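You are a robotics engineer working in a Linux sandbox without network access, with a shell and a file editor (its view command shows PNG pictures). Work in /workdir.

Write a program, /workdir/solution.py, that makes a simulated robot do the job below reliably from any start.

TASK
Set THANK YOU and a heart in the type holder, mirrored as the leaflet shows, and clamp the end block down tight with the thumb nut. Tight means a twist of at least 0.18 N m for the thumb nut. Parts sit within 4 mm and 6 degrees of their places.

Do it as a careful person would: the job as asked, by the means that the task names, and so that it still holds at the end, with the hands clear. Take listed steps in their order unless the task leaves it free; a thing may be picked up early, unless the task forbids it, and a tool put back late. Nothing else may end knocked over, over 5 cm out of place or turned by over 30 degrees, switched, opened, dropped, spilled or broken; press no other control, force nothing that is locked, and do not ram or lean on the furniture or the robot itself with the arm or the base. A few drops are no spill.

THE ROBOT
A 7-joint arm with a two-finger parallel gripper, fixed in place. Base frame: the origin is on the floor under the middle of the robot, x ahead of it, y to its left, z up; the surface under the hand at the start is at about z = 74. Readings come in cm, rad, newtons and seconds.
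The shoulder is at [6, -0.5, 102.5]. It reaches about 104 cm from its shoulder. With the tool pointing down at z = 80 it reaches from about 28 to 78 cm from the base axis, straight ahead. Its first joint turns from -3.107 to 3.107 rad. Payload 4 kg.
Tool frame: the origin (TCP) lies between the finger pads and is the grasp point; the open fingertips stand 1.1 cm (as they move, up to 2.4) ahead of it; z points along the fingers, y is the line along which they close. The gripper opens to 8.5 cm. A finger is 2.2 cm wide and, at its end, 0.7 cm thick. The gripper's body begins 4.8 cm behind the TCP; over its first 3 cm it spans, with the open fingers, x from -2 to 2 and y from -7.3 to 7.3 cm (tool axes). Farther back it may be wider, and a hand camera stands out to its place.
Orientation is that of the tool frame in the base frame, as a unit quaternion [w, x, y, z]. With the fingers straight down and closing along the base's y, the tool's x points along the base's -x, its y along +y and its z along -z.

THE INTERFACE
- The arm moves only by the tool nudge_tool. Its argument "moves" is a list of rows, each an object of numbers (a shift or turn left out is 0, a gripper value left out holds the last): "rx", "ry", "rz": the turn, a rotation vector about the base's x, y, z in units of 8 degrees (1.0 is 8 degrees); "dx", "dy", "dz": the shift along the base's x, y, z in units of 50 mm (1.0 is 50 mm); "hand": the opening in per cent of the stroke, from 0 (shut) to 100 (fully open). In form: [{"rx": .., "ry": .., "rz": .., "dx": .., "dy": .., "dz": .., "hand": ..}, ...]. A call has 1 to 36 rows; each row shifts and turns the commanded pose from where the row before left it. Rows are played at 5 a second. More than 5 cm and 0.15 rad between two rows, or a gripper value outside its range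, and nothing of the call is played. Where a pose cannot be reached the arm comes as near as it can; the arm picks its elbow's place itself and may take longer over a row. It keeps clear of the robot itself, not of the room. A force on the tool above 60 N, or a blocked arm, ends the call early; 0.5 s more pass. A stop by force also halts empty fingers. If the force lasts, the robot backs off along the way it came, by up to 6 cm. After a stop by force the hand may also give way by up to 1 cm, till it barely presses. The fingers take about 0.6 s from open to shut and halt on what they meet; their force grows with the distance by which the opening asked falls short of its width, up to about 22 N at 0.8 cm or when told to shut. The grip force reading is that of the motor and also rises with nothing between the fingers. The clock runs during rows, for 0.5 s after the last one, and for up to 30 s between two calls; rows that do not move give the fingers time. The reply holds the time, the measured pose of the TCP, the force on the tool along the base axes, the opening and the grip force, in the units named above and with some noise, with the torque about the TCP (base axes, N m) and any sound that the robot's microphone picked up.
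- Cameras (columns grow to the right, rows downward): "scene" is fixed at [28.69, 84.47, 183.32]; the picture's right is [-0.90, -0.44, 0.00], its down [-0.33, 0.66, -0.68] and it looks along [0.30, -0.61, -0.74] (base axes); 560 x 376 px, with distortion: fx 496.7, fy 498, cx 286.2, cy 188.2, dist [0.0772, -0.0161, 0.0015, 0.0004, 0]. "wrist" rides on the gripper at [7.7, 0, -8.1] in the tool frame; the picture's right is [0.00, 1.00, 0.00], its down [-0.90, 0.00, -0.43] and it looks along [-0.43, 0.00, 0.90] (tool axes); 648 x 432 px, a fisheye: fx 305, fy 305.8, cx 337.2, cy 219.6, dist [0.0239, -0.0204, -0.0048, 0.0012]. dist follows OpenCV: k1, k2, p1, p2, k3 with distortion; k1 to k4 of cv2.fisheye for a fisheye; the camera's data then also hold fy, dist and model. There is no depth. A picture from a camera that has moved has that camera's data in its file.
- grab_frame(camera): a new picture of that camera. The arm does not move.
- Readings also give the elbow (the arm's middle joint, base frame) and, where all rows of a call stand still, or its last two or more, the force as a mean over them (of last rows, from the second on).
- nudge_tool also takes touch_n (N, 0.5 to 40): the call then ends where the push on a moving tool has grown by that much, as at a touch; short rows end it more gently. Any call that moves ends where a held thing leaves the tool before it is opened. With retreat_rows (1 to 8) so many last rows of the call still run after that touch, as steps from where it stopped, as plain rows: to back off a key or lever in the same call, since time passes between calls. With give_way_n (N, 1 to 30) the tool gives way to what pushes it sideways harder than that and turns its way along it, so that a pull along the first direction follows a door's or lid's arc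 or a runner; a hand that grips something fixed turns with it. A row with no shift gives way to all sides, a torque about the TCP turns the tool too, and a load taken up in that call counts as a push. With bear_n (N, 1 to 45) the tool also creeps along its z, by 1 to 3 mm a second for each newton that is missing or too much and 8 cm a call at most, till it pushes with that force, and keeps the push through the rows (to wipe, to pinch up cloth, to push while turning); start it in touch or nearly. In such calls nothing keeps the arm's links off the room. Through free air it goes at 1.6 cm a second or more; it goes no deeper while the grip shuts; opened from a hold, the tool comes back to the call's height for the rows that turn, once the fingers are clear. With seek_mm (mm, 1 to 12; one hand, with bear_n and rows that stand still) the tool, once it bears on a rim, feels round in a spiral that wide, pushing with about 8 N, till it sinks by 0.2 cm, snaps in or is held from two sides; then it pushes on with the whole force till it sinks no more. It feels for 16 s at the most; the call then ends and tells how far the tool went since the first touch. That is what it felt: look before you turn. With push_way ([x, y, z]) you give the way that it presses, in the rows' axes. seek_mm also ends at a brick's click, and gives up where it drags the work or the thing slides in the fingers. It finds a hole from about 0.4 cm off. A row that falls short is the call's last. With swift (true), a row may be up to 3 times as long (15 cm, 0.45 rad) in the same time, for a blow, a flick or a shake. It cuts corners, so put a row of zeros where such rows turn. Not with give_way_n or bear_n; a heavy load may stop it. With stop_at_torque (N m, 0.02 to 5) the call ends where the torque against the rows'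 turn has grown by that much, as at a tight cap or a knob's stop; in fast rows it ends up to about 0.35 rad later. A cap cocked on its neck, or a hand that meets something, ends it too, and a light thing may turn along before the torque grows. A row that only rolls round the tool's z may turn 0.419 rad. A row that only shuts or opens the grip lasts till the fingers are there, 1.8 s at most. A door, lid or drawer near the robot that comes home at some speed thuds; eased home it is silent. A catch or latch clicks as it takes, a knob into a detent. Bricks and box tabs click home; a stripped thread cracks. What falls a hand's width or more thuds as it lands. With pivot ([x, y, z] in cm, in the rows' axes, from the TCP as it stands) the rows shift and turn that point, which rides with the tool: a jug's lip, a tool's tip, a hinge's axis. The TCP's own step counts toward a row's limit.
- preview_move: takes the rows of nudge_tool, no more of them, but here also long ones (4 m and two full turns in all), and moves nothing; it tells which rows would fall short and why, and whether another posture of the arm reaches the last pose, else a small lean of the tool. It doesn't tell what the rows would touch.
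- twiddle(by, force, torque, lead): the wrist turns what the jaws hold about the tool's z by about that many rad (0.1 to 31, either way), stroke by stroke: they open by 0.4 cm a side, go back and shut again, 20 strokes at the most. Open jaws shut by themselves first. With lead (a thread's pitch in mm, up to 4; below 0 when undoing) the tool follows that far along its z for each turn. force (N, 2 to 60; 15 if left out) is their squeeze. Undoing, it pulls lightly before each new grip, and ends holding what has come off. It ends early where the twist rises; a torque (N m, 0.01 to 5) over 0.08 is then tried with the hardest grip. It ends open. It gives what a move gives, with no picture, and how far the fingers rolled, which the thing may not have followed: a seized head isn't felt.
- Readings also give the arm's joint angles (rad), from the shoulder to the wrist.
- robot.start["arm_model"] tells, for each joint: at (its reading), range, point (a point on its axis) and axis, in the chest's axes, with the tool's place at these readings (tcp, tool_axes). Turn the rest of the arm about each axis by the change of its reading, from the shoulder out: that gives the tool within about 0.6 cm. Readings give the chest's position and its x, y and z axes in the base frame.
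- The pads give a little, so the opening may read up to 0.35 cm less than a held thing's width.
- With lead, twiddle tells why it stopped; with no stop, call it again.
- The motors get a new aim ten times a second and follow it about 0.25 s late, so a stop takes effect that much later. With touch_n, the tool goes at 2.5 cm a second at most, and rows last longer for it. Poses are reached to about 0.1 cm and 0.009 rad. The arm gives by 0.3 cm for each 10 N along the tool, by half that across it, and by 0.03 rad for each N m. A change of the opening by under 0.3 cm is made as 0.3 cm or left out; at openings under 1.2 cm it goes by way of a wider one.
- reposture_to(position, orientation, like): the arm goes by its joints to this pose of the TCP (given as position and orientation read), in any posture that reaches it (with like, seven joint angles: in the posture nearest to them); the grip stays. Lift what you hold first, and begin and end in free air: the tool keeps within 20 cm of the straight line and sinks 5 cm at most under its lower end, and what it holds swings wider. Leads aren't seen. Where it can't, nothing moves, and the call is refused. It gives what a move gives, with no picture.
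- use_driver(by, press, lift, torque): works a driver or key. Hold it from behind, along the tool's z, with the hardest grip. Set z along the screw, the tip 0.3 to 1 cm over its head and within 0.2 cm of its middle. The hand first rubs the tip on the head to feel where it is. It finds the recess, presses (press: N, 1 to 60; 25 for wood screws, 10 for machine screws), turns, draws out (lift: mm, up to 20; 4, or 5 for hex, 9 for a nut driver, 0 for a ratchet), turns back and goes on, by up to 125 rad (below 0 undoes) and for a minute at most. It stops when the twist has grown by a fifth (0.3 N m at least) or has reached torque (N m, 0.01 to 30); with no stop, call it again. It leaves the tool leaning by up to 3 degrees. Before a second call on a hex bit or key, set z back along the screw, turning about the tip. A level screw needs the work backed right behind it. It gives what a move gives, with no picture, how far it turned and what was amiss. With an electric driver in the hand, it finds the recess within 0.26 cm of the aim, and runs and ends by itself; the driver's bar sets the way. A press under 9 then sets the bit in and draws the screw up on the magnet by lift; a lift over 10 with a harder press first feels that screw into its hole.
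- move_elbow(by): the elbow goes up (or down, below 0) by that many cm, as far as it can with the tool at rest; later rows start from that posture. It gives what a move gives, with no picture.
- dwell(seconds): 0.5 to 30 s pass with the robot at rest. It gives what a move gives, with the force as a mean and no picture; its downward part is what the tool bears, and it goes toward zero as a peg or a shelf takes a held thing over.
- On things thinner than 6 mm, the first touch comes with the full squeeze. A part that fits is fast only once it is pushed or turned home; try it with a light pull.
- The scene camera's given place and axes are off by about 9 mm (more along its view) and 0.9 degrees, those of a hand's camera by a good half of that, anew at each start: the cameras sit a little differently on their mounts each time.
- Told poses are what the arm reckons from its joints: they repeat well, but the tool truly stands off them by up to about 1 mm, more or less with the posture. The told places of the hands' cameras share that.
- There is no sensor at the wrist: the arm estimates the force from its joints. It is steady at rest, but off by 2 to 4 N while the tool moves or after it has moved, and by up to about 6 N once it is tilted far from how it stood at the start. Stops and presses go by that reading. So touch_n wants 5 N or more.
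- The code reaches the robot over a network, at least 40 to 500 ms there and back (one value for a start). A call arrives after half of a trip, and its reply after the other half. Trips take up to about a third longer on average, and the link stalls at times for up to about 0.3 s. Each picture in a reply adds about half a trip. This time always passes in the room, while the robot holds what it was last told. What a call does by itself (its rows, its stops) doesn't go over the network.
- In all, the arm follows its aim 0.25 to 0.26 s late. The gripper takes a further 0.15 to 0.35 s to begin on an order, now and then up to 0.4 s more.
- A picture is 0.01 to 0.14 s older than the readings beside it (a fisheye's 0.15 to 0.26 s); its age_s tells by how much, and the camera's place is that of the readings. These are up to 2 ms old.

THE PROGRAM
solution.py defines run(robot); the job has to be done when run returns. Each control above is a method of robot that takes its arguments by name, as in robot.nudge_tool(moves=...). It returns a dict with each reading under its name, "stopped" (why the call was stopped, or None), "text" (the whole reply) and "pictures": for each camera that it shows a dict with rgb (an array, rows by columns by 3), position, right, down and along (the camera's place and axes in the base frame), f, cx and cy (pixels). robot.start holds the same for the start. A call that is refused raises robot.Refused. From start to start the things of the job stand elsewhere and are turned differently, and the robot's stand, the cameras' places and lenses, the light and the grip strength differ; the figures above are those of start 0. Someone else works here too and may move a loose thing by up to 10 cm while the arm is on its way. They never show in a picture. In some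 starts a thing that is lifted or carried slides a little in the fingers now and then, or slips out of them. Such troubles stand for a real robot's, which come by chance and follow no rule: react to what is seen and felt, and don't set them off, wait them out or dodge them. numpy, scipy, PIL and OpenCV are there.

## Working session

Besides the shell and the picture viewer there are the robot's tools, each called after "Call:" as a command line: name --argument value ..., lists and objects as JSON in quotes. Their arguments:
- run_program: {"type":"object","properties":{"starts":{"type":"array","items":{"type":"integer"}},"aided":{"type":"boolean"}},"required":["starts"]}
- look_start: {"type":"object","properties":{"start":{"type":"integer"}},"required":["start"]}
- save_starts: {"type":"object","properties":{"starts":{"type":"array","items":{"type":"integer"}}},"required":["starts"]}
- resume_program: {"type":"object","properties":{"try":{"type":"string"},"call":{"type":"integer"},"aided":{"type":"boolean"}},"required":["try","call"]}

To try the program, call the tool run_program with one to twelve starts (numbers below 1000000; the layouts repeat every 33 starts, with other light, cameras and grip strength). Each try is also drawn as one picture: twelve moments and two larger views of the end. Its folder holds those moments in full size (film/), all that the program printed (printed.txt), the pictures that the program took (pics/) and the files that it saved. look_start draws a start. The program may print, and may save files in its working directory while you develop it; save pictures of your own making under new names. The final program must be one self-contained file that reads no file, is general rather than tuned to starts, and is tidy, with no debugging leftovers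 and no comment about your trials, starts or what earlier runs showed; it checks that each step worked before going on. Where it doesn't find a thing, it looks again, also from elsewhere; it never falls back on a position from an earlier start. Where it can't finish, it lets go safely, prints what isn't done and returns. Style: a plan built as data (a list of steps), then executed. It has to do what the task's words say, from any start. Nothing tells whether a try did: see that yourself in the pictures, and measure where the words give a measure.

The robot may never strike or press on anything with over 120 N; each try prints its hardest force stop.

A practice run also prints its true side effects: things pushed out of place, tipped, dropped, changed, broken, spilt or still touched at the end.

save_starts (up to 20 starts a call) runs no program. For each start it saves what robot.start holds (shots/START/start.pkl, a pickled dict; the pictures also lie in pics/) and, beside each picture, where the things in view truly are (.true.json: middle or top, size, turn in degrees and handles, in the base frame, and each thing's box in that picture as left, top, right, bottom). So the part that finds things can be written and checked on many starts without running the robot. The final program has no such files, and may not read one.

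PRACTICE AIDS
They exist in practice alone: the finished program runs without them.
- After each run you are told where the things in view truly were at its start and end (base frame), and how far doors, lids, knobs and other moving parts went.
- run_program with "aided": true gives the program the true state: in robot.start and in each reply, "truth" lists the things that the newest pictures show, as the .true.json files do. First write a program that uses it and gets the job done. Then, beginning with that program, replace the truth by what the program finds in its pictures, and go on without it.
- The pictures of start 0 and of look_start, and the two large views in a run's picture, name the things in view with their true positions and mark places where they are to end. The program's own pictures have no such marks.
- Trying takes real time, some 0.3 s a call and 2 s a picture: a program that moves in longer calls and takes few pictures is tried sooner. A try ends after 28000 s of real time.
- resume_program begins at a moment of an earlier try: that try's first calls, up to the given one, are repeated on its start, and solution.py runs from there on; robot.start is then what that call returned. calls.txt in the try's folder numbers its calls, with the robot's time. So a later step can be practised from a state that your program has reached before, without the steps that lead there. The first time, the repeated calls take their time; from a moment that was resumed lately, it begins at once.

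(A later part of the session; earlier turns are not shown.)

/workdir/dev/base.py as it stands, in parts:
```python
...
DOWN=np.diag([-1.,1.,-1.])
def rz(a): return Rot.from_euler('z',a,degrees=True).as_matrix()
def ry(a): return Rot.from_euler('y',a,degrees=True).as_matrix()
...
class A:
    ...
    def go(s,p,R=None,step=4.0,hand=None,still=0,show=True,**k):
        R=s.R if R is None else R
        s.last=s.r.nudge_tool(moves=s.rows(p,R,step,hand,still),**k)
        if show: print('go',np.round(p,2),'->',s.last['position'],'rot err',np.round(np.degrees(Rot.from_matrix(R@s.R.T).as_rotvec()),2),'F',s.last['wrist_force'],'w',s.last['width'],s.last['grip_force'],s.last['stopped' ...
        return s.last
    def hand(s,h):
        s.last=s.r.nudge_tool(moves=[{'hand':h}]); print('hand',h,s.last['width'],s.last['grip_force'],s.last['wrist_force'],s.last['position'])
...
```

View /tmp/a.png

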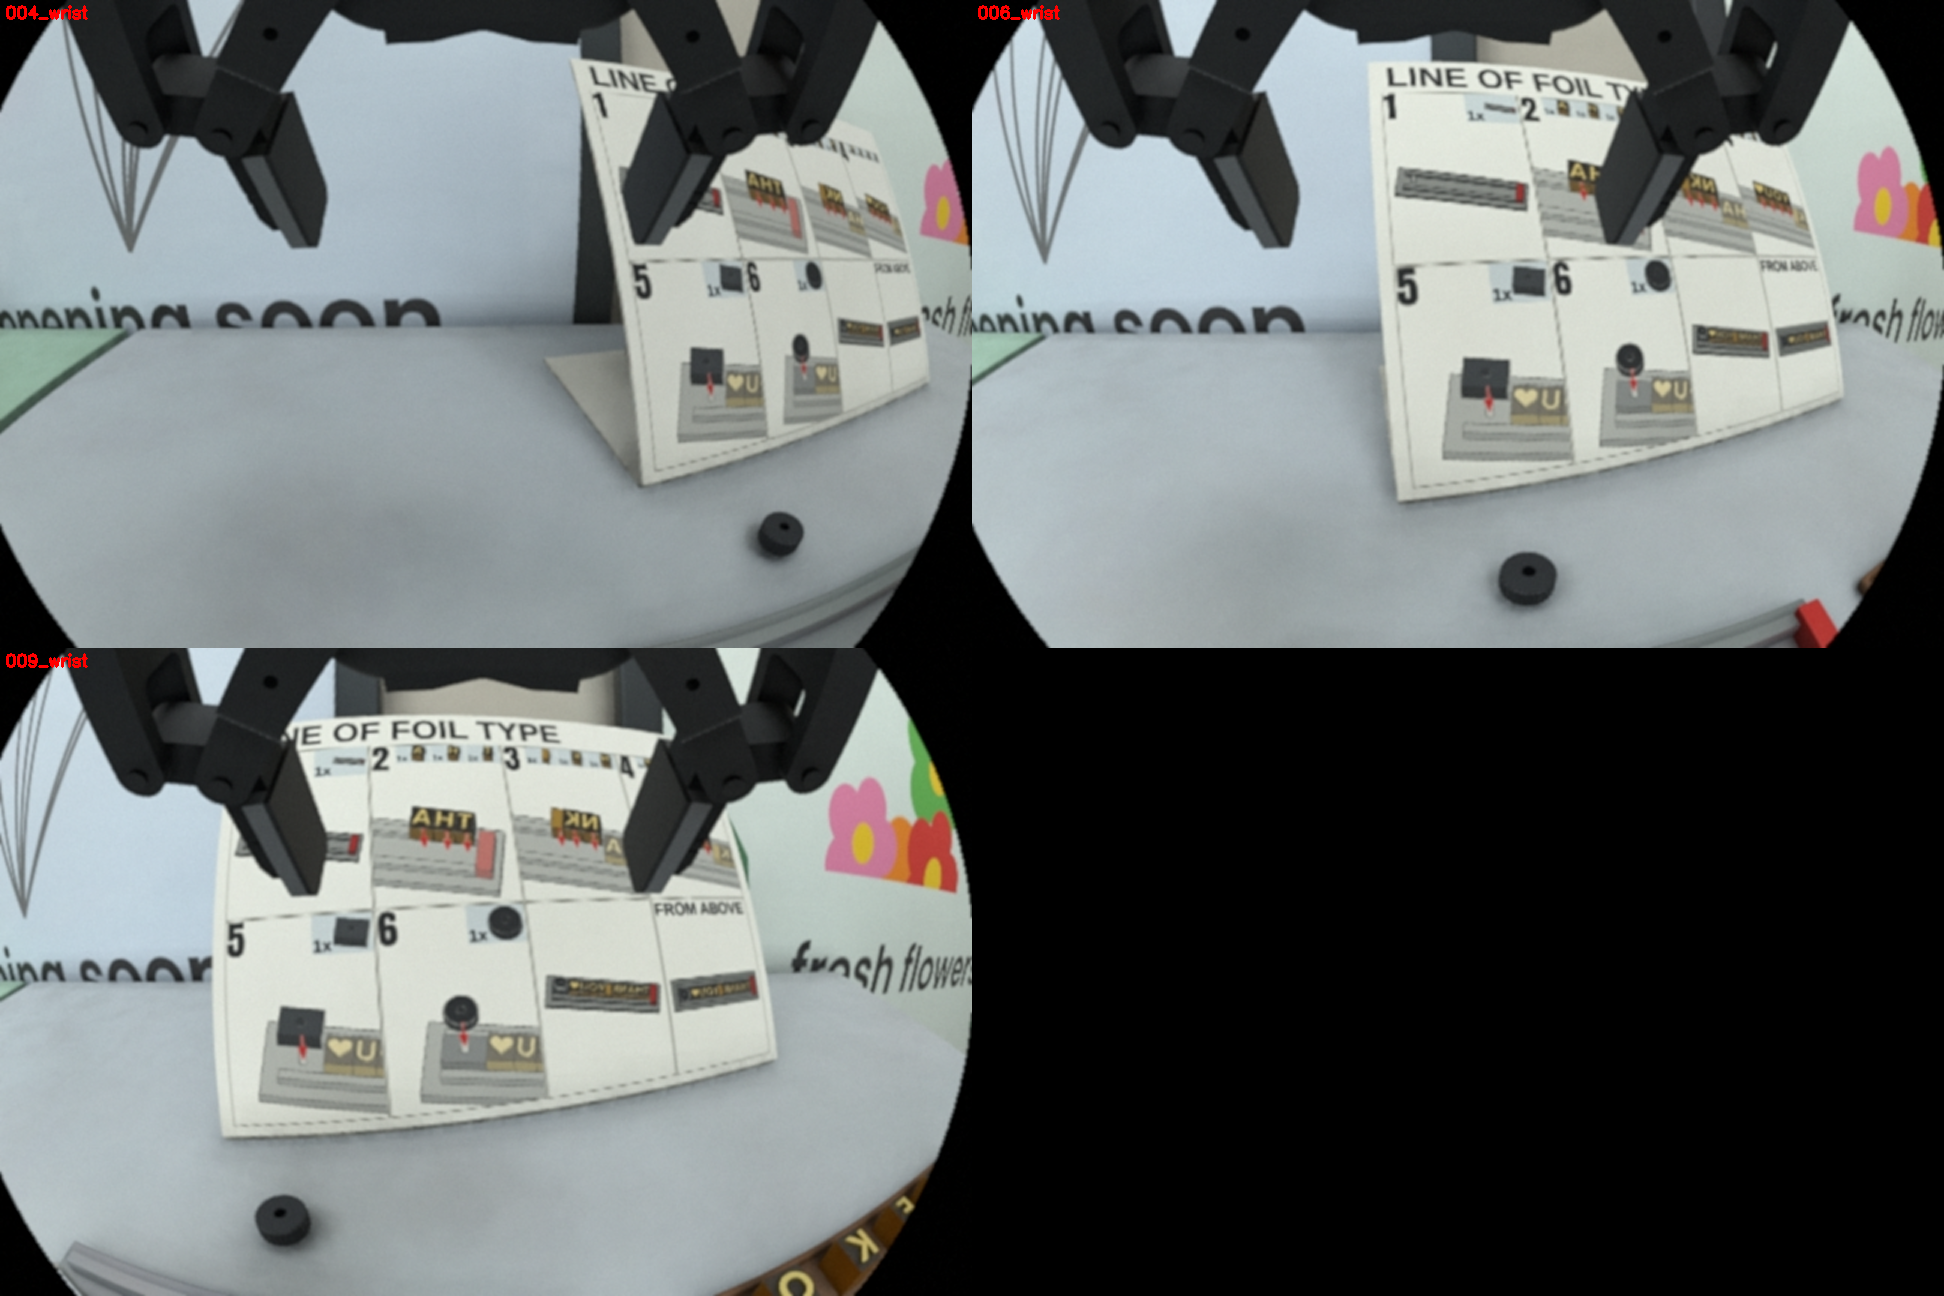

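View /tmp/b.png

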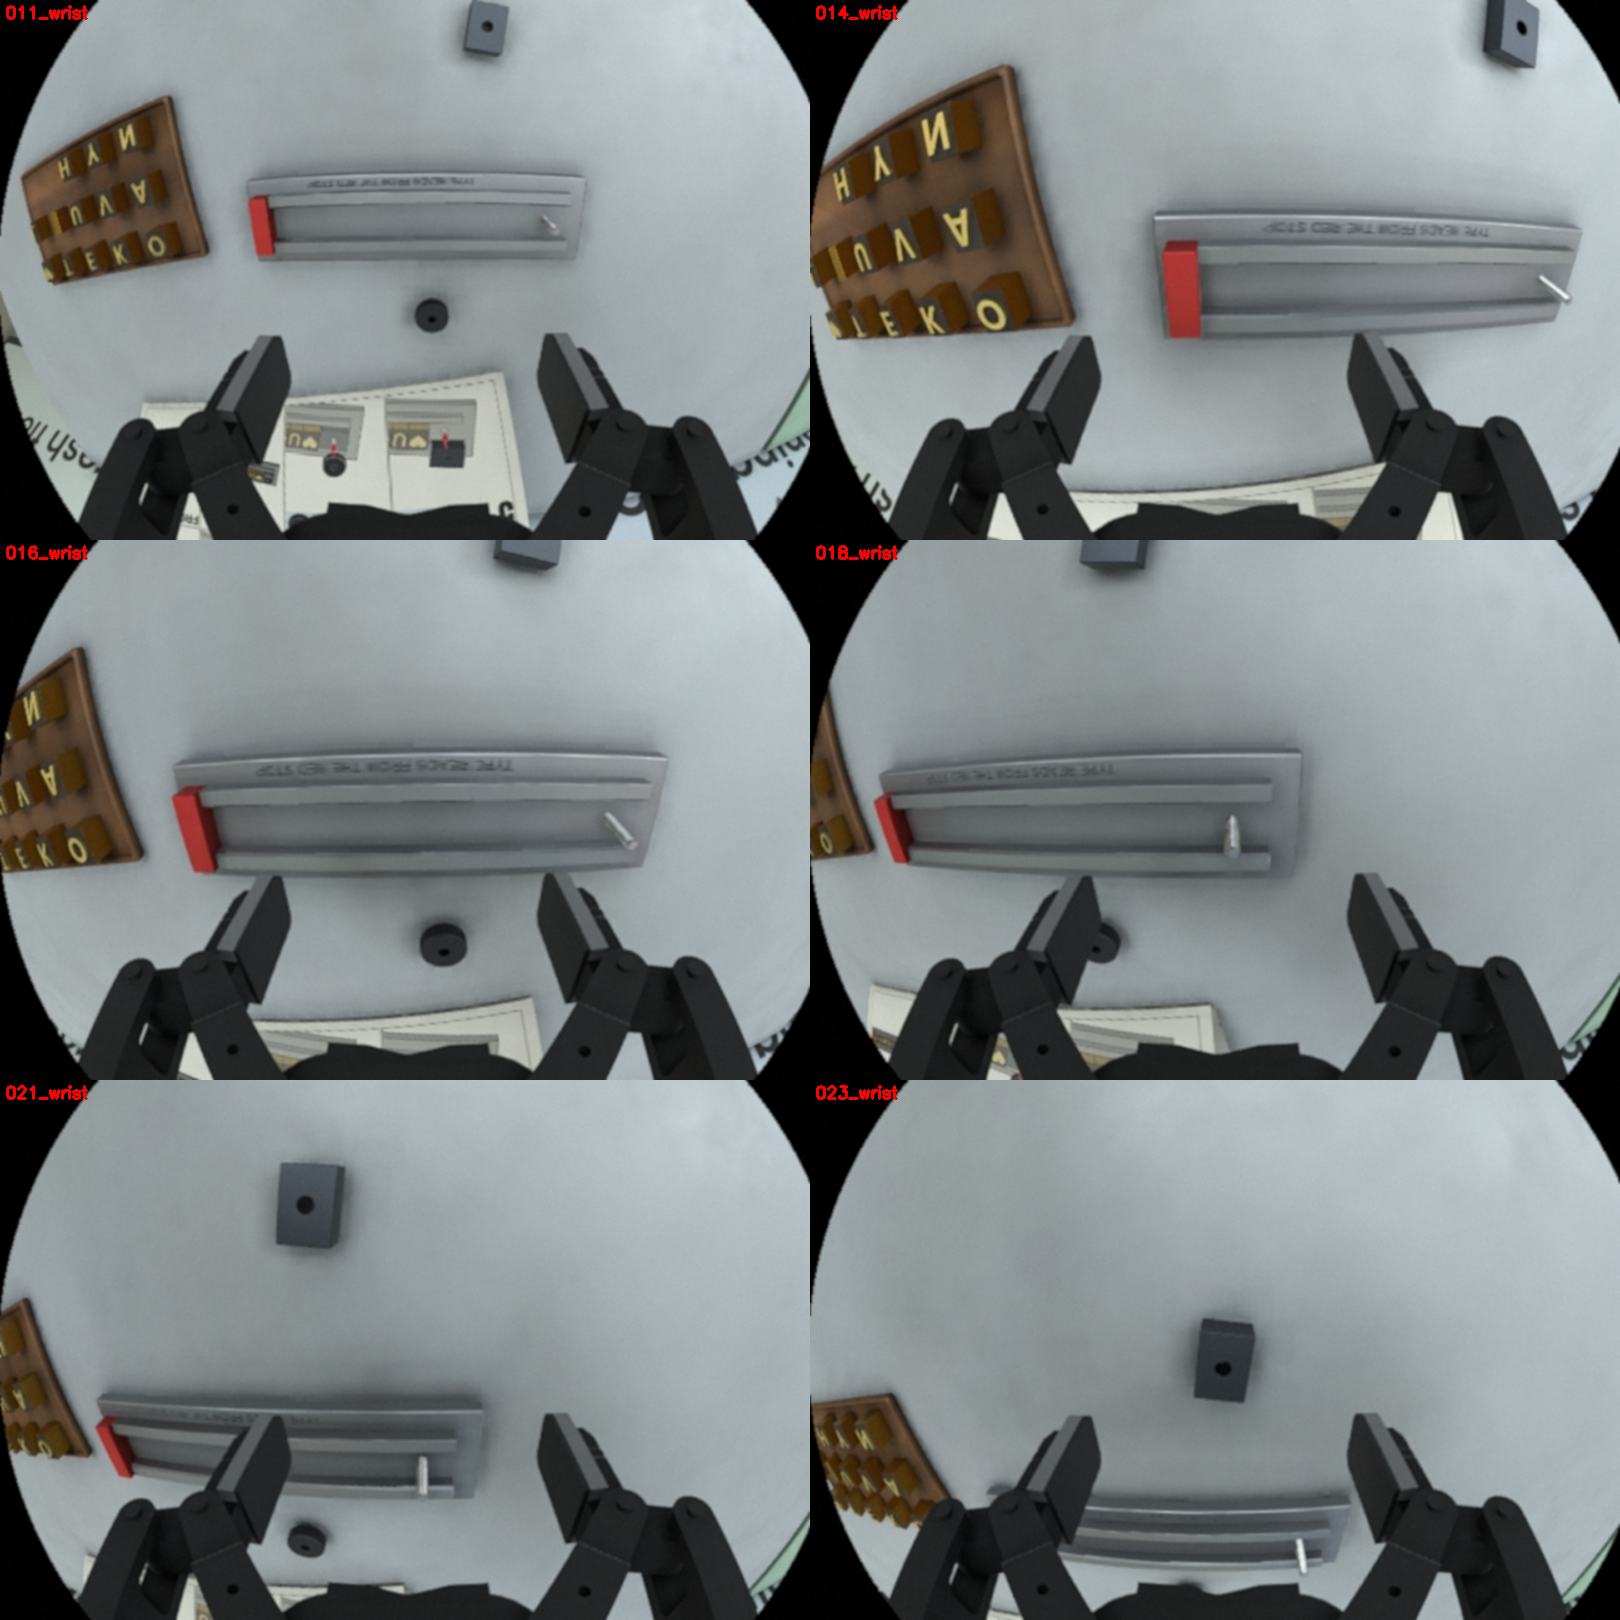

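View /tmp/c.png

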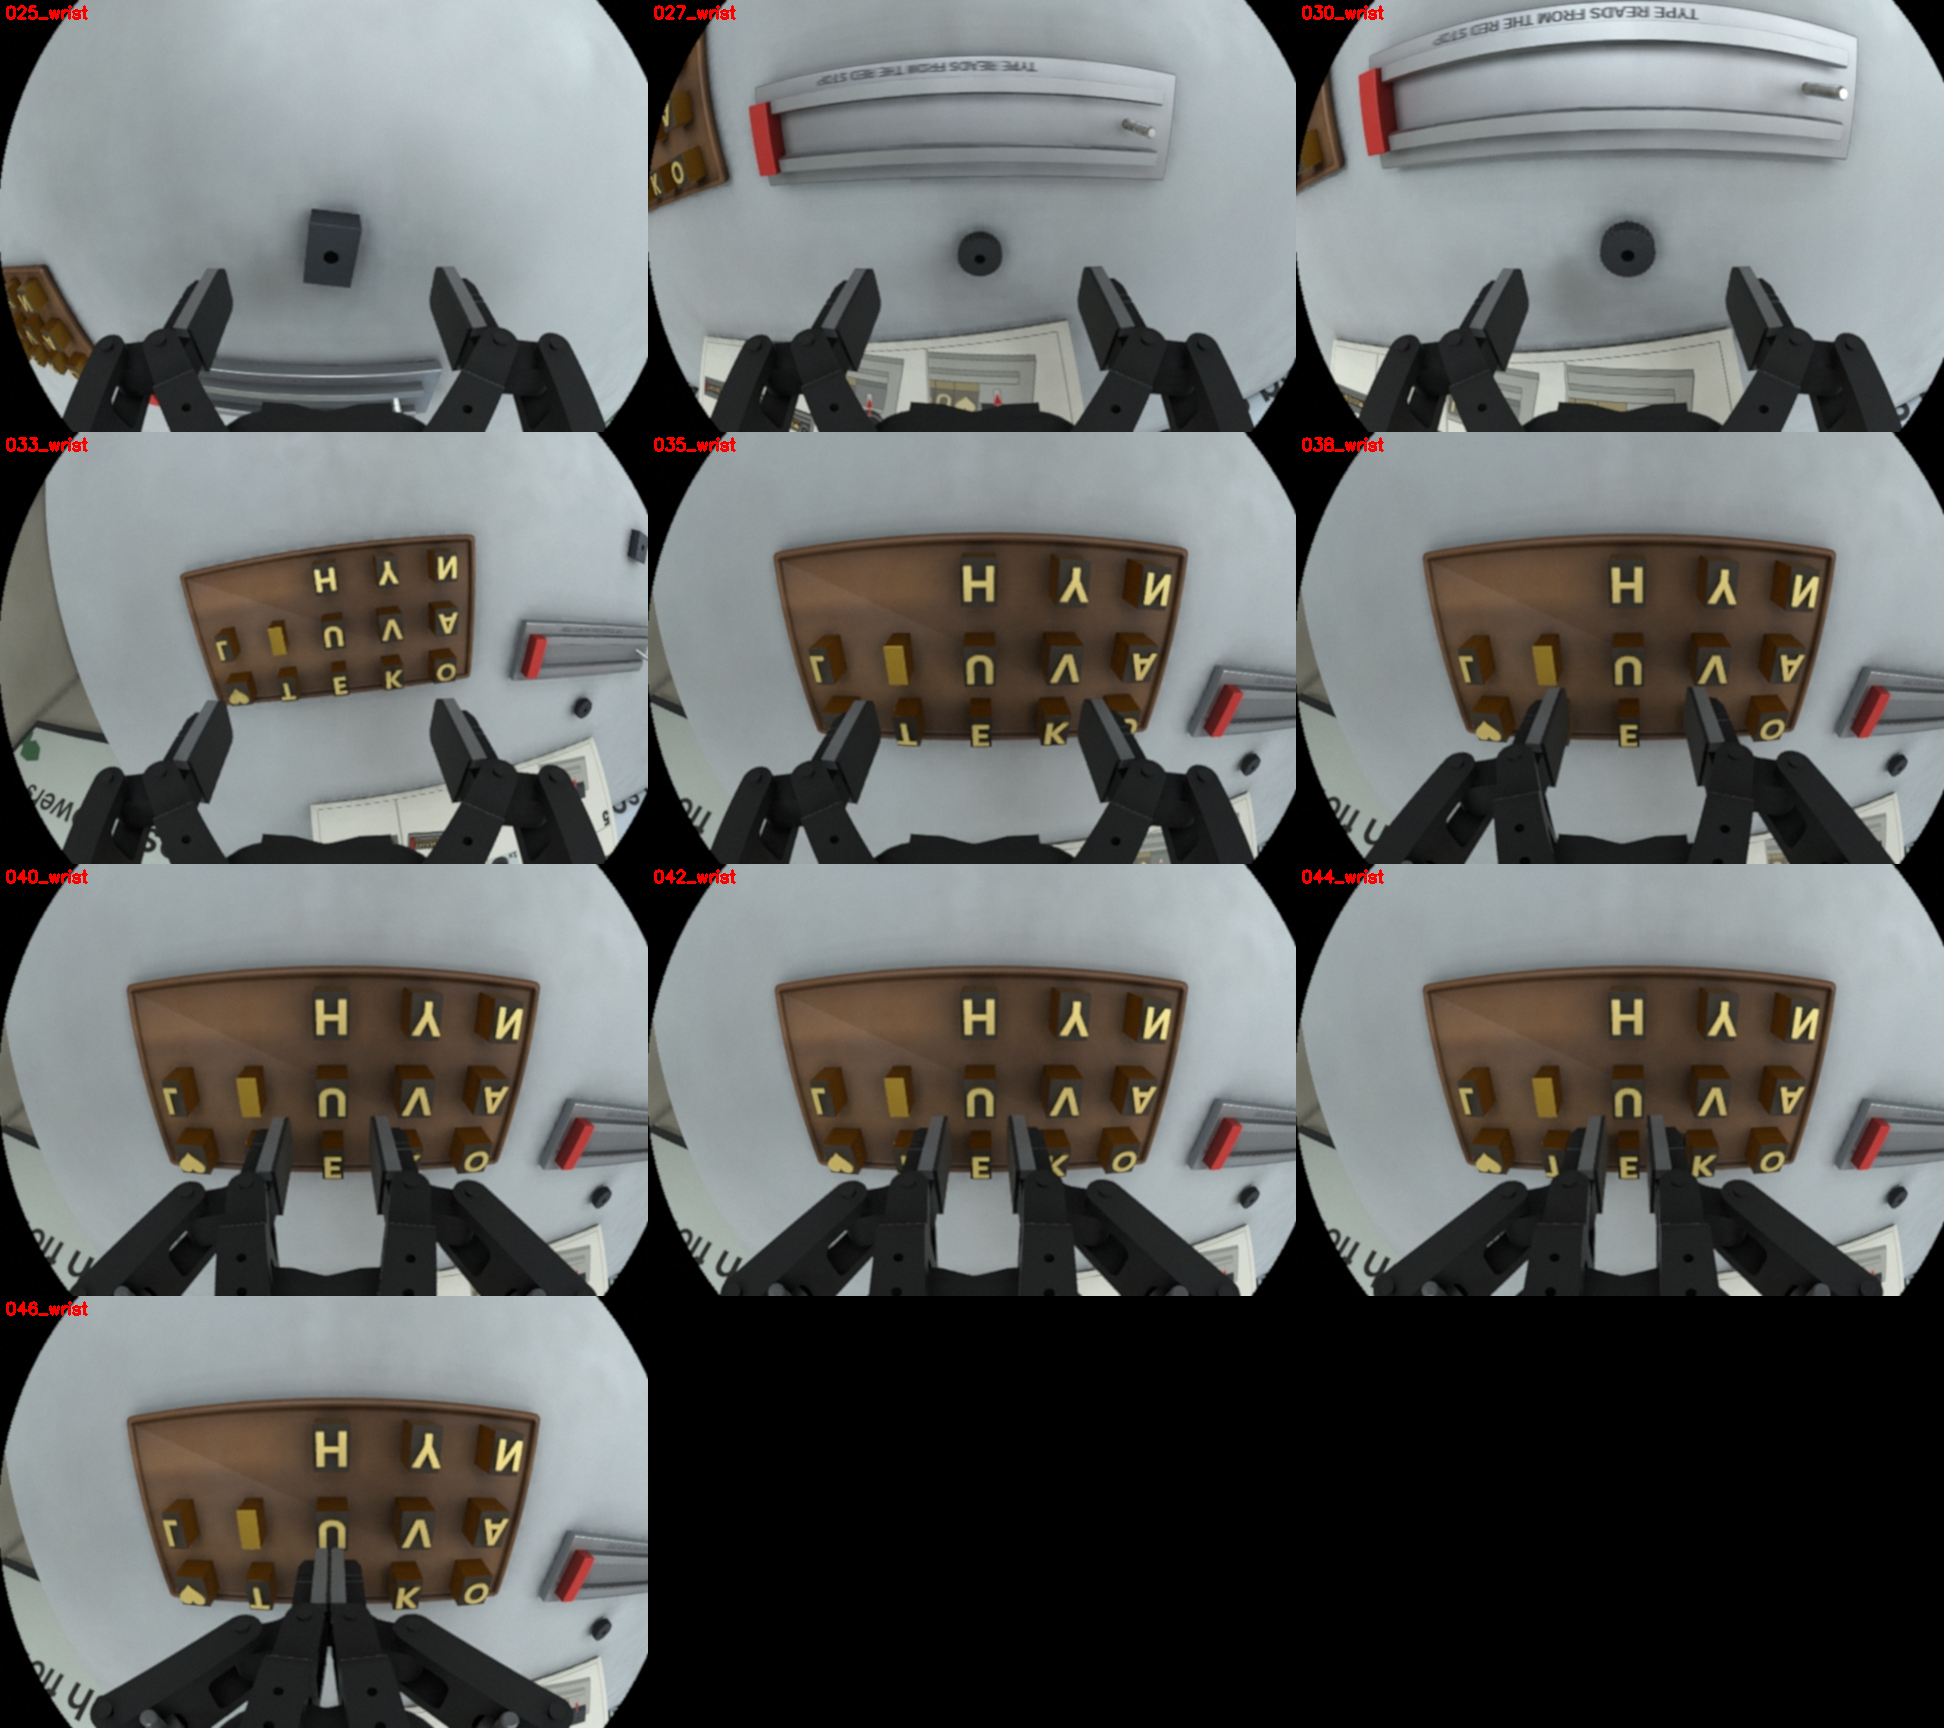

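```bash
cd /workdir; cat >> dev/base.py <<'E'
    def shot(s,tag):
        p=s.r.grab_frame(camera='wrist'); d=dict(p['pictures']['wrist']); d['tag']=tag
        d['reading']={k:v for k,v in s.last.items() if k not in('pictures','text','truth')}; d['truth']=p.get('truth')
        s.__dict__.setdefault('log',[]).append(d); return p
    def save(s): pickle.dump(s.log,open('shots.pkl','wb'))
def find(tr,name):
    for t in tr:
        if t['name']==name: return t
def things(r):
    t=r['truth']
    return t['things'] if isinstance(t,dict) else t
E
cat > /tmp/main.py <<'E'
def run(robot):
    a=A(robot)
    print(type(robot.start['truth']), str(robot.start['truth'])[:300])
    T=things(robot.start); U=find(T,'letter u block'); c=np.array(U['centre']); cy=U['yaw']+90
    for h in (100,70,40,0,40):
        a.hand(h); a.shot('fingers')
    R=rz(270)@DOWN; q=Rot.from_matrix(R).as_quat()
    a.last=robot.reposture_to(position=[55,10,98],orientation=[q[3],q[0],q[1],q[2]],like=[0.1,0.6,0,1.3,0,1.3,-1.57])
    print(a.last['text'])
    a.go([62,22,95],R,still=2); p=a.shot('over'); H=find(things(p),'type holder'); print(H)
    h=np.array(H['centre']); h[2]=0
    for dy,z,ps,tilt in ((0,88,270,0),(-8,82,270,0),(0,82,270,0),(8,83,270,0),(12,82,270,0),(12,80,270,25),(8,84,225,0),(8,84,180,0),(0,85,180,0),(-9,84,180,0),(-9,84,135,0),(-12,82,90,0),(0,82,90,0),(8,83,90,0),(0,90,90,0)):
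        a.go(h+[0,dy,z],rz(ps)@ry(-tilt)@DOWN,still=2); a.shot('holder'); print(a.last['joint angles'])
    c[2]=0
    for d,z,ps,tilt in ((0,90,90,0),(0,84,90,0),(0,86,135,0),(0,86,180,0),(0,86,225,0),(0,90,270,0),(0,83,270,0),(5,83,270,0),(-5,83,270,0),(0,84,270,25),(0,86,270,-25)):
        a.go(c+[0,d,z],rz(ps+cy)@ry(-tilt)@DOWN,still=2); a.shot('case'); print(a.last['joint angles'])
    a.go([48,10,85],R,hand=0)
    a.go([48,10,77.5],R,still=2)
    for k in range(4):
        tgt=np.array([48,10,77.5])+[0.1*k,0.05*k,0]
        a.go(tgt,R,still=2)
    a.go([48,10,75.5],R,step=0.15,touch_n=6); print(a.last['text'])
    a.last=robot.dwell(seconds=0.5); print(a.last['text'])
    a.go([48,10,80],R,still=2)
    a.save()
E
cat dev/base.py /tmp/main.py > solution.py
```

```text
(no output)
```

Call:
run_program --starts '[0,6]' --aided true

```text
start 0: the program ran to its end; ended at 89 s after 74 calls; force stops 0; side effects: none; picture: runs/005_start0/film.png
truly, at the start (base frame, cm): letter t block middle [73.1, -18.8, 75.7], turned -68.0 degrees; letter h block middle [63.0, -18.0, 75.7], turned -68.0 degrees; letter a block middle [63.7, -7.7, 75.7], turned -68.0 degrees; letter n block middle [59.5, -9.4, 75.7], turned -68.0 degrees; letter k block middle [69.6, -10.3, 75.7], turned -68.0 degrees; blank space block middle [69.0, -20.5, 75.4], turned -68.0 degrees; letter y block middle [61.3, -13.7, 75.7], turned -68.0 degrees; letter o block middle [67.9, -6.0, 75.7], turned -68.0 degrees; letter u block middle [67.2, -16.2, 75.7], turned -68.0 degrees; heart type block middle [74.9, -23.0, 75.7], turned -68.0 degrees; end block middle [76.4, 26.7, 74.8], turned 111.0 degrees; thumb nut middle [73.7, 37.9, 74.8], turned 2.0 degrees;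 letter v block middle [65.5, -12.0, 75.7], turned -68.0 degrees; type case middle [67.2, -16.2, 74.4], turned -68.0 degrees; letter l block middle [70.7, -24.7, 75.7], turned -68.0 degrees; letter e block middle [71.4, -14.5, 75.7], turned -68.0 degrees
truly, at the end (base frame, cm): letter t block middle [73.1, -18.8, 75.7], turned -68.0 degrees; letter h block middle [63.0, -18.0, 75.7], turned -68.0 degrees; letter a block middle [63.7, -7.7, 75.7], turned -68.0 degrees; letter n block middle [59.5, -9.4, 75.7], turned -68.0 degrees; letter k block middle [69.6, -10.3, 75.7], turned -68.0 degrees; blank space block middle [69.0, -20.5, 75.4], turned -68.0 degrees; letter y block middle [61.3, -13.7, 75.7], turned -68.0 degrees; letter o block middle [67.9, -6.0, 75.7], turned -68.0 degrees; letter u block middle [67.2, -16.2, 75.7], turned -68.0 degrees; heart type block middle [74.9, -23.0, 75.7], turned -68.0 degrees; end block middle [76.4, 26.7, 74.8], turned 111.0 degrees; thumb nut middle [73.7, 37.9, 74.8], turned 2.0 degrees; type holder middle [68.0, 17.2, 76.0], turned -90.0 degrees; letter v block middle [65.5, -12.0, 75.7], turned -68.0 degrees; type case middle [67.2, -16.2, 74.4], turned -68.0 degrees; letter e block middle [71.4, -14.5, 75.7], turned -68.0 degrees
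0.2] w 3.4 0.0 None [] t 69.3
[-0.703, 1.326, -1.381, 0.909, 1.265, 1.576, 1.768]
go [ 67.2 -16.2  84. ] -> [67.28, -16.16, 83.98] rot err [ 0.16  0.25 -0.01] F [1.4, -0.2, -1.2] w 3.4 0.1 None [] t 71.4
[-0.593, 1.192, -1.223, 1.349, 1.541, 1.464, 1.246]
go [ 67.2 -16.2  86. ] -> [67.17, -16.16, 85.97] rot err [-0.4   0.08 -0.18] F [-0.3, 0.5, -1.2] w 3.4 0.0 None [] t 74.2
[-0.499, 1.417, -1.456, 0.25, 1.044, 1.937, 2.114]
go [48 10 85] -> [47.98, 9.96, 85.03] rot err [ 0.41 -0.08  0.49] F [0.9, -1.1, -0.1] w 0.0 17.5 None [] t 77.3
go [48.  10.  77.5] -> [47.97, 9.99, 77.4] rot err [-0.32 -0.16 -0.16] F [1.9, -0.7, 0.5] w 0.0 17.7 None [] t 78.7
go [48.  10.  77.5] -> [48.07, 10.05, 77.54] rot err [ 0.16 -0.   -0.16] F [1.2, -0.3, 0.0] w 0.0 17.9 None [] t 80.0
go [48.1  10.05 77.5 ] -> [48.07, 10.05, 77.53] rot err [ 0.16 -0.   -0.16] F [1.2, -0.2, 0.1] w 0.0 16.9 None [] t 81.2
go [48.2 10.1 77.5] -> [48.2, 10.11, 77.5] rot err [ 0.16 -0.   -0.16] F [3.0, -0.4, -0.8] w 0.0 17.7 None [] t 82.5
go [48.3  10.15 77.5 ] -> [48.3, 10.15, 77.49] rot err [-0.32 -0.16  0.4 ] F [1.2, -1.0, -0.2] w 0.0 17.9 None [] t 83.7
go [48.  10.  75.5] -> [48.18, 9.98, 76.4] rot err [-0.32  0.    0.4 ] F [-1.1, -2.4, 0.7] w 0.0 17.4 stopped in row 11: the force on the tool changed by as much as was asked; the commanded pose now lies on the row's line, as far along as the tool got [] t 86.6
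time: 86.6
position: [48.18, 9.98, 76.4]
orientation: [-0.002, 0.71, 0.705, 0.002]
wrist_force: [-1.1, -2.4, 0.7]
wrist_torque: [0.27, -0.32, 0.07]
width: 0.0
grip_force: 17.4
joint angles: [-0.461, 1.168, -1.237, 1.874, 1.253, 1.148, 0.288]
elbow: [40.01, -17.99, 119.52]
joints allow a turn about the tool's z of: [5.411, -2.793]
chest position: [-0.02, -0.0, 102.49]
chest axes: [[1.0, 0.0, 0.0], [0.0, 1.0, 0.0], [0.0, 0.0, 1.0]]
stopped in row 11: the force on the tool changed by as much as was asked; the commanded pose now lies on the row's line, as far along as the tool got
time: 87.7
position: [48.2, 10.0, 76.4]
orientation: [-0.002, 0.71, 0.705, 0.002]
wrist_force: [-1.1, -2.4, 0.8]
mean force: [-1.07, -2.48, 0.88]
wrist_torque: [0.27, -0.31, 0.07]
width: 0.0
grip_force: 18.3
joint angles: [-0.461, 1.168, -1.237, 1.874, 1.253, 1.148, 0.288]
elbow: [40.01, -17.99, 119.52]
chest position: [-0.02, -0.0, 102.49]
chest axes: [[1.0, 0.0, 0.0], [0.0, 1.0, 0.0], [0.0, 0.0, 1.0]]
go [48 10 80] -> [47.93, 10.03, 80.04] rot err [ 0.08  0.24 -0.08] F [0.5, -0.4, -0.1] w 0.0 18.0 None [] t 89.0

start 6: the program ran to its end; ended at 100 s after 74 calls; force stops 0; side effects: none; picture: runs/005_start6/film.png
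truly, at the start (base frame, cm): letter t block middle [60.1, -15.5, 75.7], turned -115.0 degrees; letter h block middle [54.0, -7.5, 75.7], turned -115.0 degrees; letter a block middle [62.0, -1.2, 75.7], turned -115.0 degrees; letter n block middle [57.9, 0.8, 75.7], turned -115.0 degrees; letter k block middle [64.1, -7.2, 75.7], turned -115.0 degrees; blank space block middle [56.0, -13.6, 75.4], turned -115.0 degrees; letter y block middle [55.9, -3.4, 75.7], turned -115.0 degrees; letter o block middle [66.0, -3.1, 75.7], turned -115.0 degrees; letter u block middle [58.0, -9.5, 75.7], turned -115.0 degrees; heart type block middle [58.1, -19.7, 75.7], turned -115.0 degrees; end block middle [51.6, 23.4, 74.8], turned -40.0 degrees; thumb nut middle [71.6, 39.2, 74.8], turned -57.0 degrees; type holder middle [63.0, 22.2, 76.0], turned -90.0 degrees; letter v block middle [60.0, -5.3, 75.7], turned -115.0 degrees; type case middle [58.0, -9.5, 74.4], turned -115.0 degrees; letter e block middle [62.1, -11.4, 75.7], turned -115.0 degrees
truly, at the end (base frame, cm): letter t block middle [60.1, -15.5, 75.7], turned -115.0 degrees; letter h block middle [54.0, -7.5, 75.7], turned -115.0 degrees; letter a block middle [62.0, -1.2, 75.7], turned -115.0 degrees; letter n block middle [57.9, 0.8, 75.7], turned -115.0 degrees; letter k block middle [64.1, -7.2, 75.7], turned -115.0 degrees; blank space block middle [56.0, -13.6, 75.4], turned -115.0 degrees; letter y block middle [55.9, -3.4, 75.7], turned -115.0 degrees; letter o block middle [66.0, -3.1, 75.7], turned -115.0 degrees; letter u block middle [58.0, -9.5, 75.7], turned -115.0 degrees; heart type block middle [58.1, -19.7, 75.7], turned -115.0 degrees; end block middle [51.6, 23.4, 74.8], turned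 -40.0 degrees; thumb nut middle [71.6, 39.2, 74.8], turned -57.0 degrees; type holder middle [63.0, 22.2, 76.0], turned -90.0 degrees; letter v block middle [60.0, -5.3, 75.7], turned -115.0 degrees; type case middle [58.0, -9.5, 74.4], turned -115.0 degrees; letter e block middle [62.1, -11.4, 75.7], turned -115.0 degrees
0.] F [0.1, 0.2, -0.7] w 3.4 0.1 None [] t 78.6
[-0.852, 1.225, -1.384, 1.433, 1.199, 1.443, 0.611]
go [58.  -9.5 84. ] -> [57.96, -9.47, 84.1] rot err [0.04 0.11 0.07] F [-0.2, -0.4, -2.1] w 3.4 0.0 None [] t 81.2
[-0.452, 1.175, -1.171, 1.3, 1.248, 1.723, 0.422]
go [58.  -9.5 86. ] -> [58.05, -9.5, 85.93] rot err [-0.03  0.22 -0.29] F [0.0, -0.2, 0.5] w 3.4 0.1 None [] t 84.3
[-1.063, 1.349, -1.597, 1.546, 1.08, 1.255, 0.689]
go [48 10 85] -> [47.99, 10.01, 84.94] rot err [ 0.49  0.16 -0.16] F [0.3, -0.4, -0.2] w 0.0 21.1 None [] t 86.8
go [48.  10.  77.5] -> [48.03, 10.04, 77.54] rot err [-0.4  -0.4   0.08] F [-0.3, 0.1, -1.1] w 0.0 20.7 None [] t 88.5
go [48.  10.  77.5] -> [47.98, 9.92, 77.56] rot err [-0.08  0.08  0.08] F [-0.2, 0.0, -1.2] w 0.0 21.5 None [] t 89.9
go [48.1  10.05 77.5 ] -> [48.15, 10.08, 77.44] rot err [-0.08  0.08  0.08] F [-0.7, -0.3, -2.1] w 0.0 21.0 None [] t 91.3
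go [48.2 10.1 77.5] -> [48.18, 10.1, 77.5] rot err [ 0.24 -0.08  0.16] F [-0.5, 0.0, -1.9] w 0.0 20.9 None [] t 92.8
go [48.3  10.15 77.5 ] -> [48.28, 10.13, 77.47] rot err [-0.08  0.08  0.08] F [-0.3, 0.5, -2.9] w 0.0 21.2 None [] t 94.2
go [48.  10.  75.5] -> [48.17, 10.07, 76.38] rot err [-0.08  0.08 -0.  ] F [0.2, 0.7, -0.4] w 0.0 21.1 stopped in row 10: the force on the tool changed by as much as was asked; the commanded pose now lies on the row's line, as far along as the tool got [] t 97.0
time: 97.0
position: [48.17, 10.07, 76.38]
orientation: [0.0, 0.707, 0.707, 0.001]
wrist_force: [0.2, 0.7, -0.4]
wrist_torque: [-0.1, 0.14, -0.08]
width: 0.0
grip_force: 21.1
joint angles: [-0.475, 1.229, -1.312, 1.876, 1.307, 1.23, 0.258]
elbow: [40.6, -18.9, 117.2]
joints allow a turn about the tool's z of: [5.411, -2.793]
chest position: [-0.02, 0.0, 102.47]
chest axes: [[1.0, 0.0, 0.0], [0.0, 1.0, 0.0], [0.0, 0.0, 1.0]]
stopped in row 10: the force on the tool changed by as much as was asked; the commanded pose now lies on the row's line, as far along as the tool got
time: 98.3
position: [48.18, 10.06, 76.38]
orientation: [0.0, 0.707, 0.707, 0.001]
wrist_force: [0.4, 0.7, -0.5]
mean force: [0.35, 0.68, -0.54]
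wrist_torque: [-0.08, 0.14, -0.08]
width: 0.0
grip_force: 20.7
joint angles: [-0.475, 1.229, -1.312, 1.876, 1.307, 1.23, 0.258]
elbow: [40.6, -18.9, 117.2]
chest position: [-0.02, 0.0, 102.47]
chest axes: [[1.0, 0.0, 0.0], [0.0, 1.0, 0.0], [0.0, 0.0, 1.0]]
go [48 10 80] -> [47.95, 10.05, 80.07] rot err [ 0.32 -0.16 -0.4 ] F [-0.1, 0.5, -0.2] w 0.0 20.8 None [] t 99.8
```

```bash
cd /workdir; sed -n 1,62p runs/005_start0/printed.txt | cut -c1-170 | grep -v "^chest\|^wrist_\|^grip" | sed -n 7,45p; python3 -c "
import pickle,cv2,numpy as np
L=pickle.load(open('runs/005_start0/shots.pkl','rb'))
ims=[cv2.putText(L[i]['rgb'][...,::-1].copy(),str(i),(5,20),0,0.7,(0,0,255),2) for i in (7,8,9,10,11,13,15,17,19)]
cv2.imwrite('/tmp/a.png',np.vstack([np.hstack(ims[i:i+3]) for i in (0,3,6)]))
"
```

```text
time: 17.4
position: [54.98, 10.05, 98.02]
orientation: [0.0, 0.707, 0.708, 0.0]
width: 3.4
joint angles: [-0.433, 0.969, -1.496, 1.374, 0.967, 1.623, 0.637]
elbow: [36.71, -15.41, 126.78]
go [62 22 95] -> [62.0, 21.95, 94.98] rot err [-0.   -0.16 -0.  ] F [1.1, -1.9, 0.1] w 3.4 0.0 None [] t 19.3
{'name': 'type holder', 'centre': [68.0, 17.2, 76.0], 'size': [24.5, 6.4, 4.0], 'yaw': -90.0, 'tilt': 0, 'foot_top_z': [74.0, 78.0]}
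go [68.  17.2 88. ] -> [68.06, 17.2, 88.0] rot err [-0.   -0.16 -0.  ] F [1.1, -0.5, 0.3] w 3.4 0.1 None [] t 21.1
[-0.082, 1.229, -1.316, 0.864, 1.148, 1.609, 0.827]
go [68.   9.2 82. ] -> [67.94, 9.22, 81.98] rot err [-0.08  0.41 -0.  ] F [-0.9, 0.0, 1.0] w 3.4 0.0 None [] t 23.0
[-0.272, 1.285, -1.3, 1.051, 1.192, 1.484, 0.848]
go [68.  17.2 82. ] -> [68.04, 17.26, 81.98] rot err [ 0.08 -0.08  0.16] F [2.1, -1.5, -0.8] w 3.4 0.1 None [] t 24.6
[-0.103, 1.302, -1.29, 0.939, 1.19, 1.515, 0.782]
go [68.  25.2 83. ] -> [68.0, 25.15, 83.07] rot err [ 0.08 -0.08  0.16] F [0.0, -0.7, -0.1] w 3.4 0.1 None [] t 26.5
[0.084, 1.306, -1.25, 0.764, 1.157, 1.552, 0.768]
go [68.  29.2 82. ] -> [68.02, 29.15, 81.98] rot err [ 0.08  0.08 -0.32] F [-0.1, -0.8, -0.9] w 3.4 0.0 None [] t 28.3
[0.18, 1.342, -1.253, 0.663, 1.183, 1.562, 0.771]
go [68.  29.2 80. ] -> [67.89, 29.21, 80.47] rot err [-6.12  0.33  0.01] F [1.0, -0.3, 0.7] w 3.4 0.1 None [] t 30.2
[0.565, 1.482, -1.035, 0.019, 1.321, 1.82, 1.035]
go [68.  25.2 84. ] -> [67.98, 25.17, 83.99] rot err [-0.41  0.08 -0.18] F [-0.4, -0.5, -0.2] w 3.4 0.1 None [] t 32.9
[0.084, 1.278, -1.208, 0.764, 1.105, 1.539, 0.0]
go [68.  25.2 84. ] -> [68.0, 25.16, 84.0] rot err [-0.   -0.11  0.23] F [0.7, 0.1, 0.6] w 3.4 0.0 None [] t 35.4
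[0.103, 1.25, -1.11, 0.754, 1.018, 1.513, -0.766]
go [68.  17.2 85. ] -> [67.97, 17.25, 84.96] rot err [ 0.23 -0.34 -0.23] F [0.6, 1.3, 1.2] w 3.4 0.0 None [] t 37.2
[-0.072, 1.206, -1.14, 0.902, 1.018, 1.492, -0.723]
go [68.   8.2 84. ] -> [68.05, 8.14, 83.99] rot err [-0.11  0.11  0.11] F [0.7, -0.7, -1.3] w 3.4 0.0 None [] t 39.0
[-0.264, 1.192, -1.155, 1.03, 1.03, 1.436, -0.651]
go [68.   8.2 84. ] -> [68.01, 8.26, 83.98] rot err [-0.11  0.04  0.03] F [0.0, 0.7, 0.6] w 3.4 0.0 None [] t 41.5
[-0.244, 1.154, -1.056, 1.03, 0.941, 1.389, -1.401]
go [68.   5.2 82. ] -> [68.04, 5.11, 82.01] rot err [-0.   -0.16 -0.16] F [0.5, 0.7, 0.7] w 3.4 0.1 None [] t 44.0
[-0.267, 1.124, -0.913, 1.065, 0.836, 1.295, -2.105]
go [68.  17.2 82. ] -> [67.92, 17.24, 81.98] rot err [-0.   -0.16 -0.16] F [1.0, -1.5, -0.1] w 3.4 0.0 None [] t 46.0
[-0.037, 1.157, -0.89, 0.951, 0.82, 1.335, -2.241]
go [68.  25.2 83. ] -> [68.04, 25.19, 82.99] rot err [-0.16  0.    0.32] F [0.9, 0.2, 0.2] w 3.4 0.0 None [] t 47.9
[0.133, 1.199, -0.892, 0.773, 0.822, 1.419, -2.292]
go [68.  17.2 90. ] -> [68.01, 17.19, 90.03] rot err [ 0.    0.16 -0.16] F [1.2, 1.2, 0.1] w 3.4 0.1 None [] t 49.7
[-0.023, 1.077, -0.939, 0.845, 0.794, 1.494, -2.197]
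go [ 67.2 -16.2  90. ] -> [67.22, -16.23, 90.07] rot err [0.06 0.1  0.14] F [0.8, 0.4, -0.4] w 3.4 0.1 None [] t 52.7
```

View /tmp/a.png

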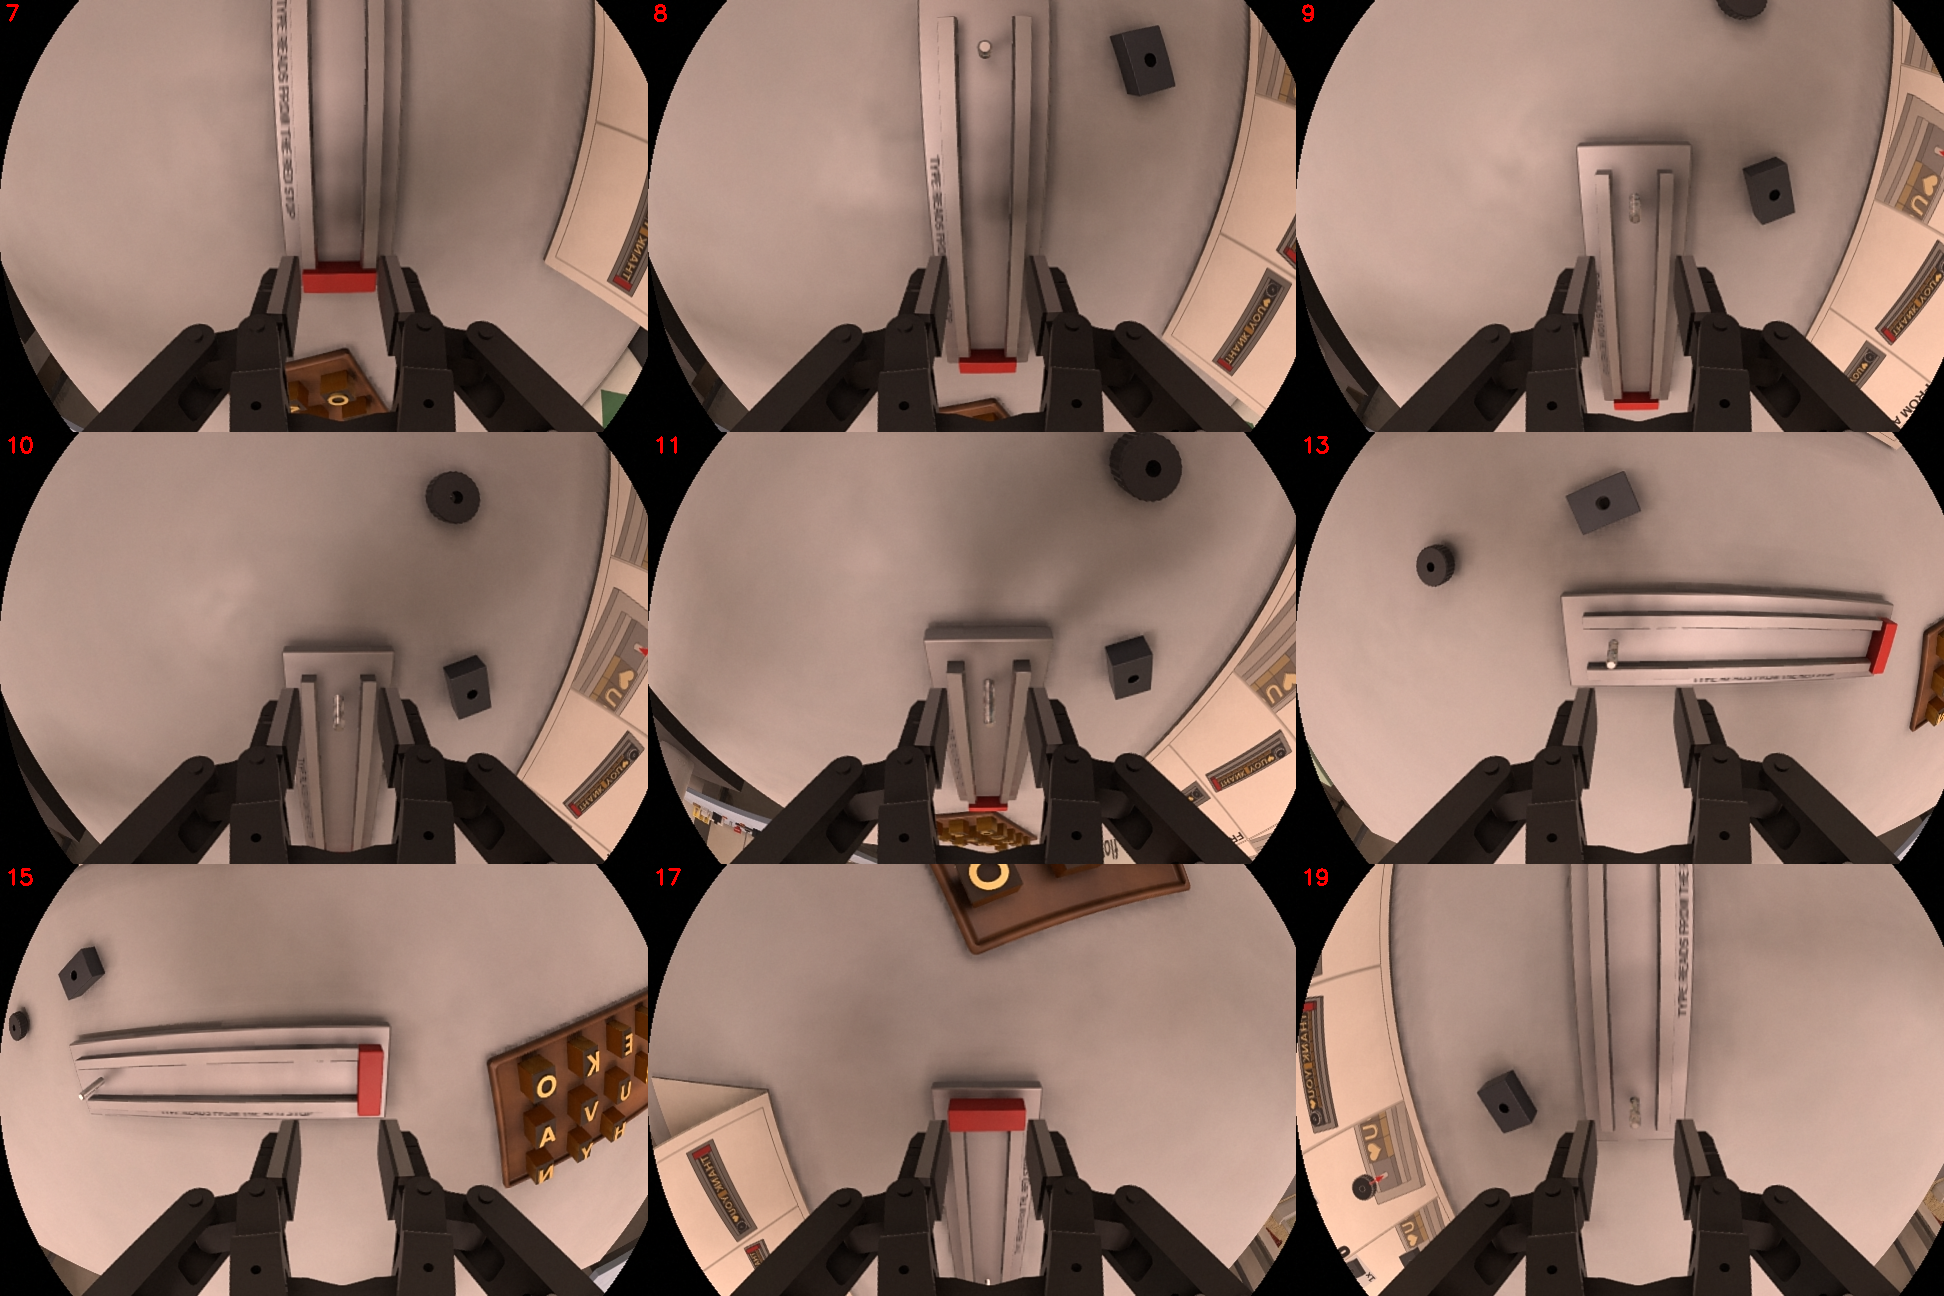

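```bash
cd /workdir; python3 -c "
import pickle,cv2,numpy as np
L=pickle.load(open('runs/005_start0/shots.pkl','rb'))
M=pickle.load(open('runs/005_start6/shots.pkl','rb'))
def c(L,i,x,y,w=150,h=120,s=4): return cv2.resize(L[i]['rgb'][y:y+h,x:x+w,::-1],None,fx=s,fy=s,interpolation=cv2.INTER_CUBIC)
a=np.vstack([np.hstack([c(L,11,265,185),c(M,11,265,185),c(M,10,265,190)]),np.hstack([c(L,27,265,130),c(M,27,265,130),c(M,2,265,240)])])
cv2.imwrite('/tmp/a.png',a)
"
```

```text
(no output)
```

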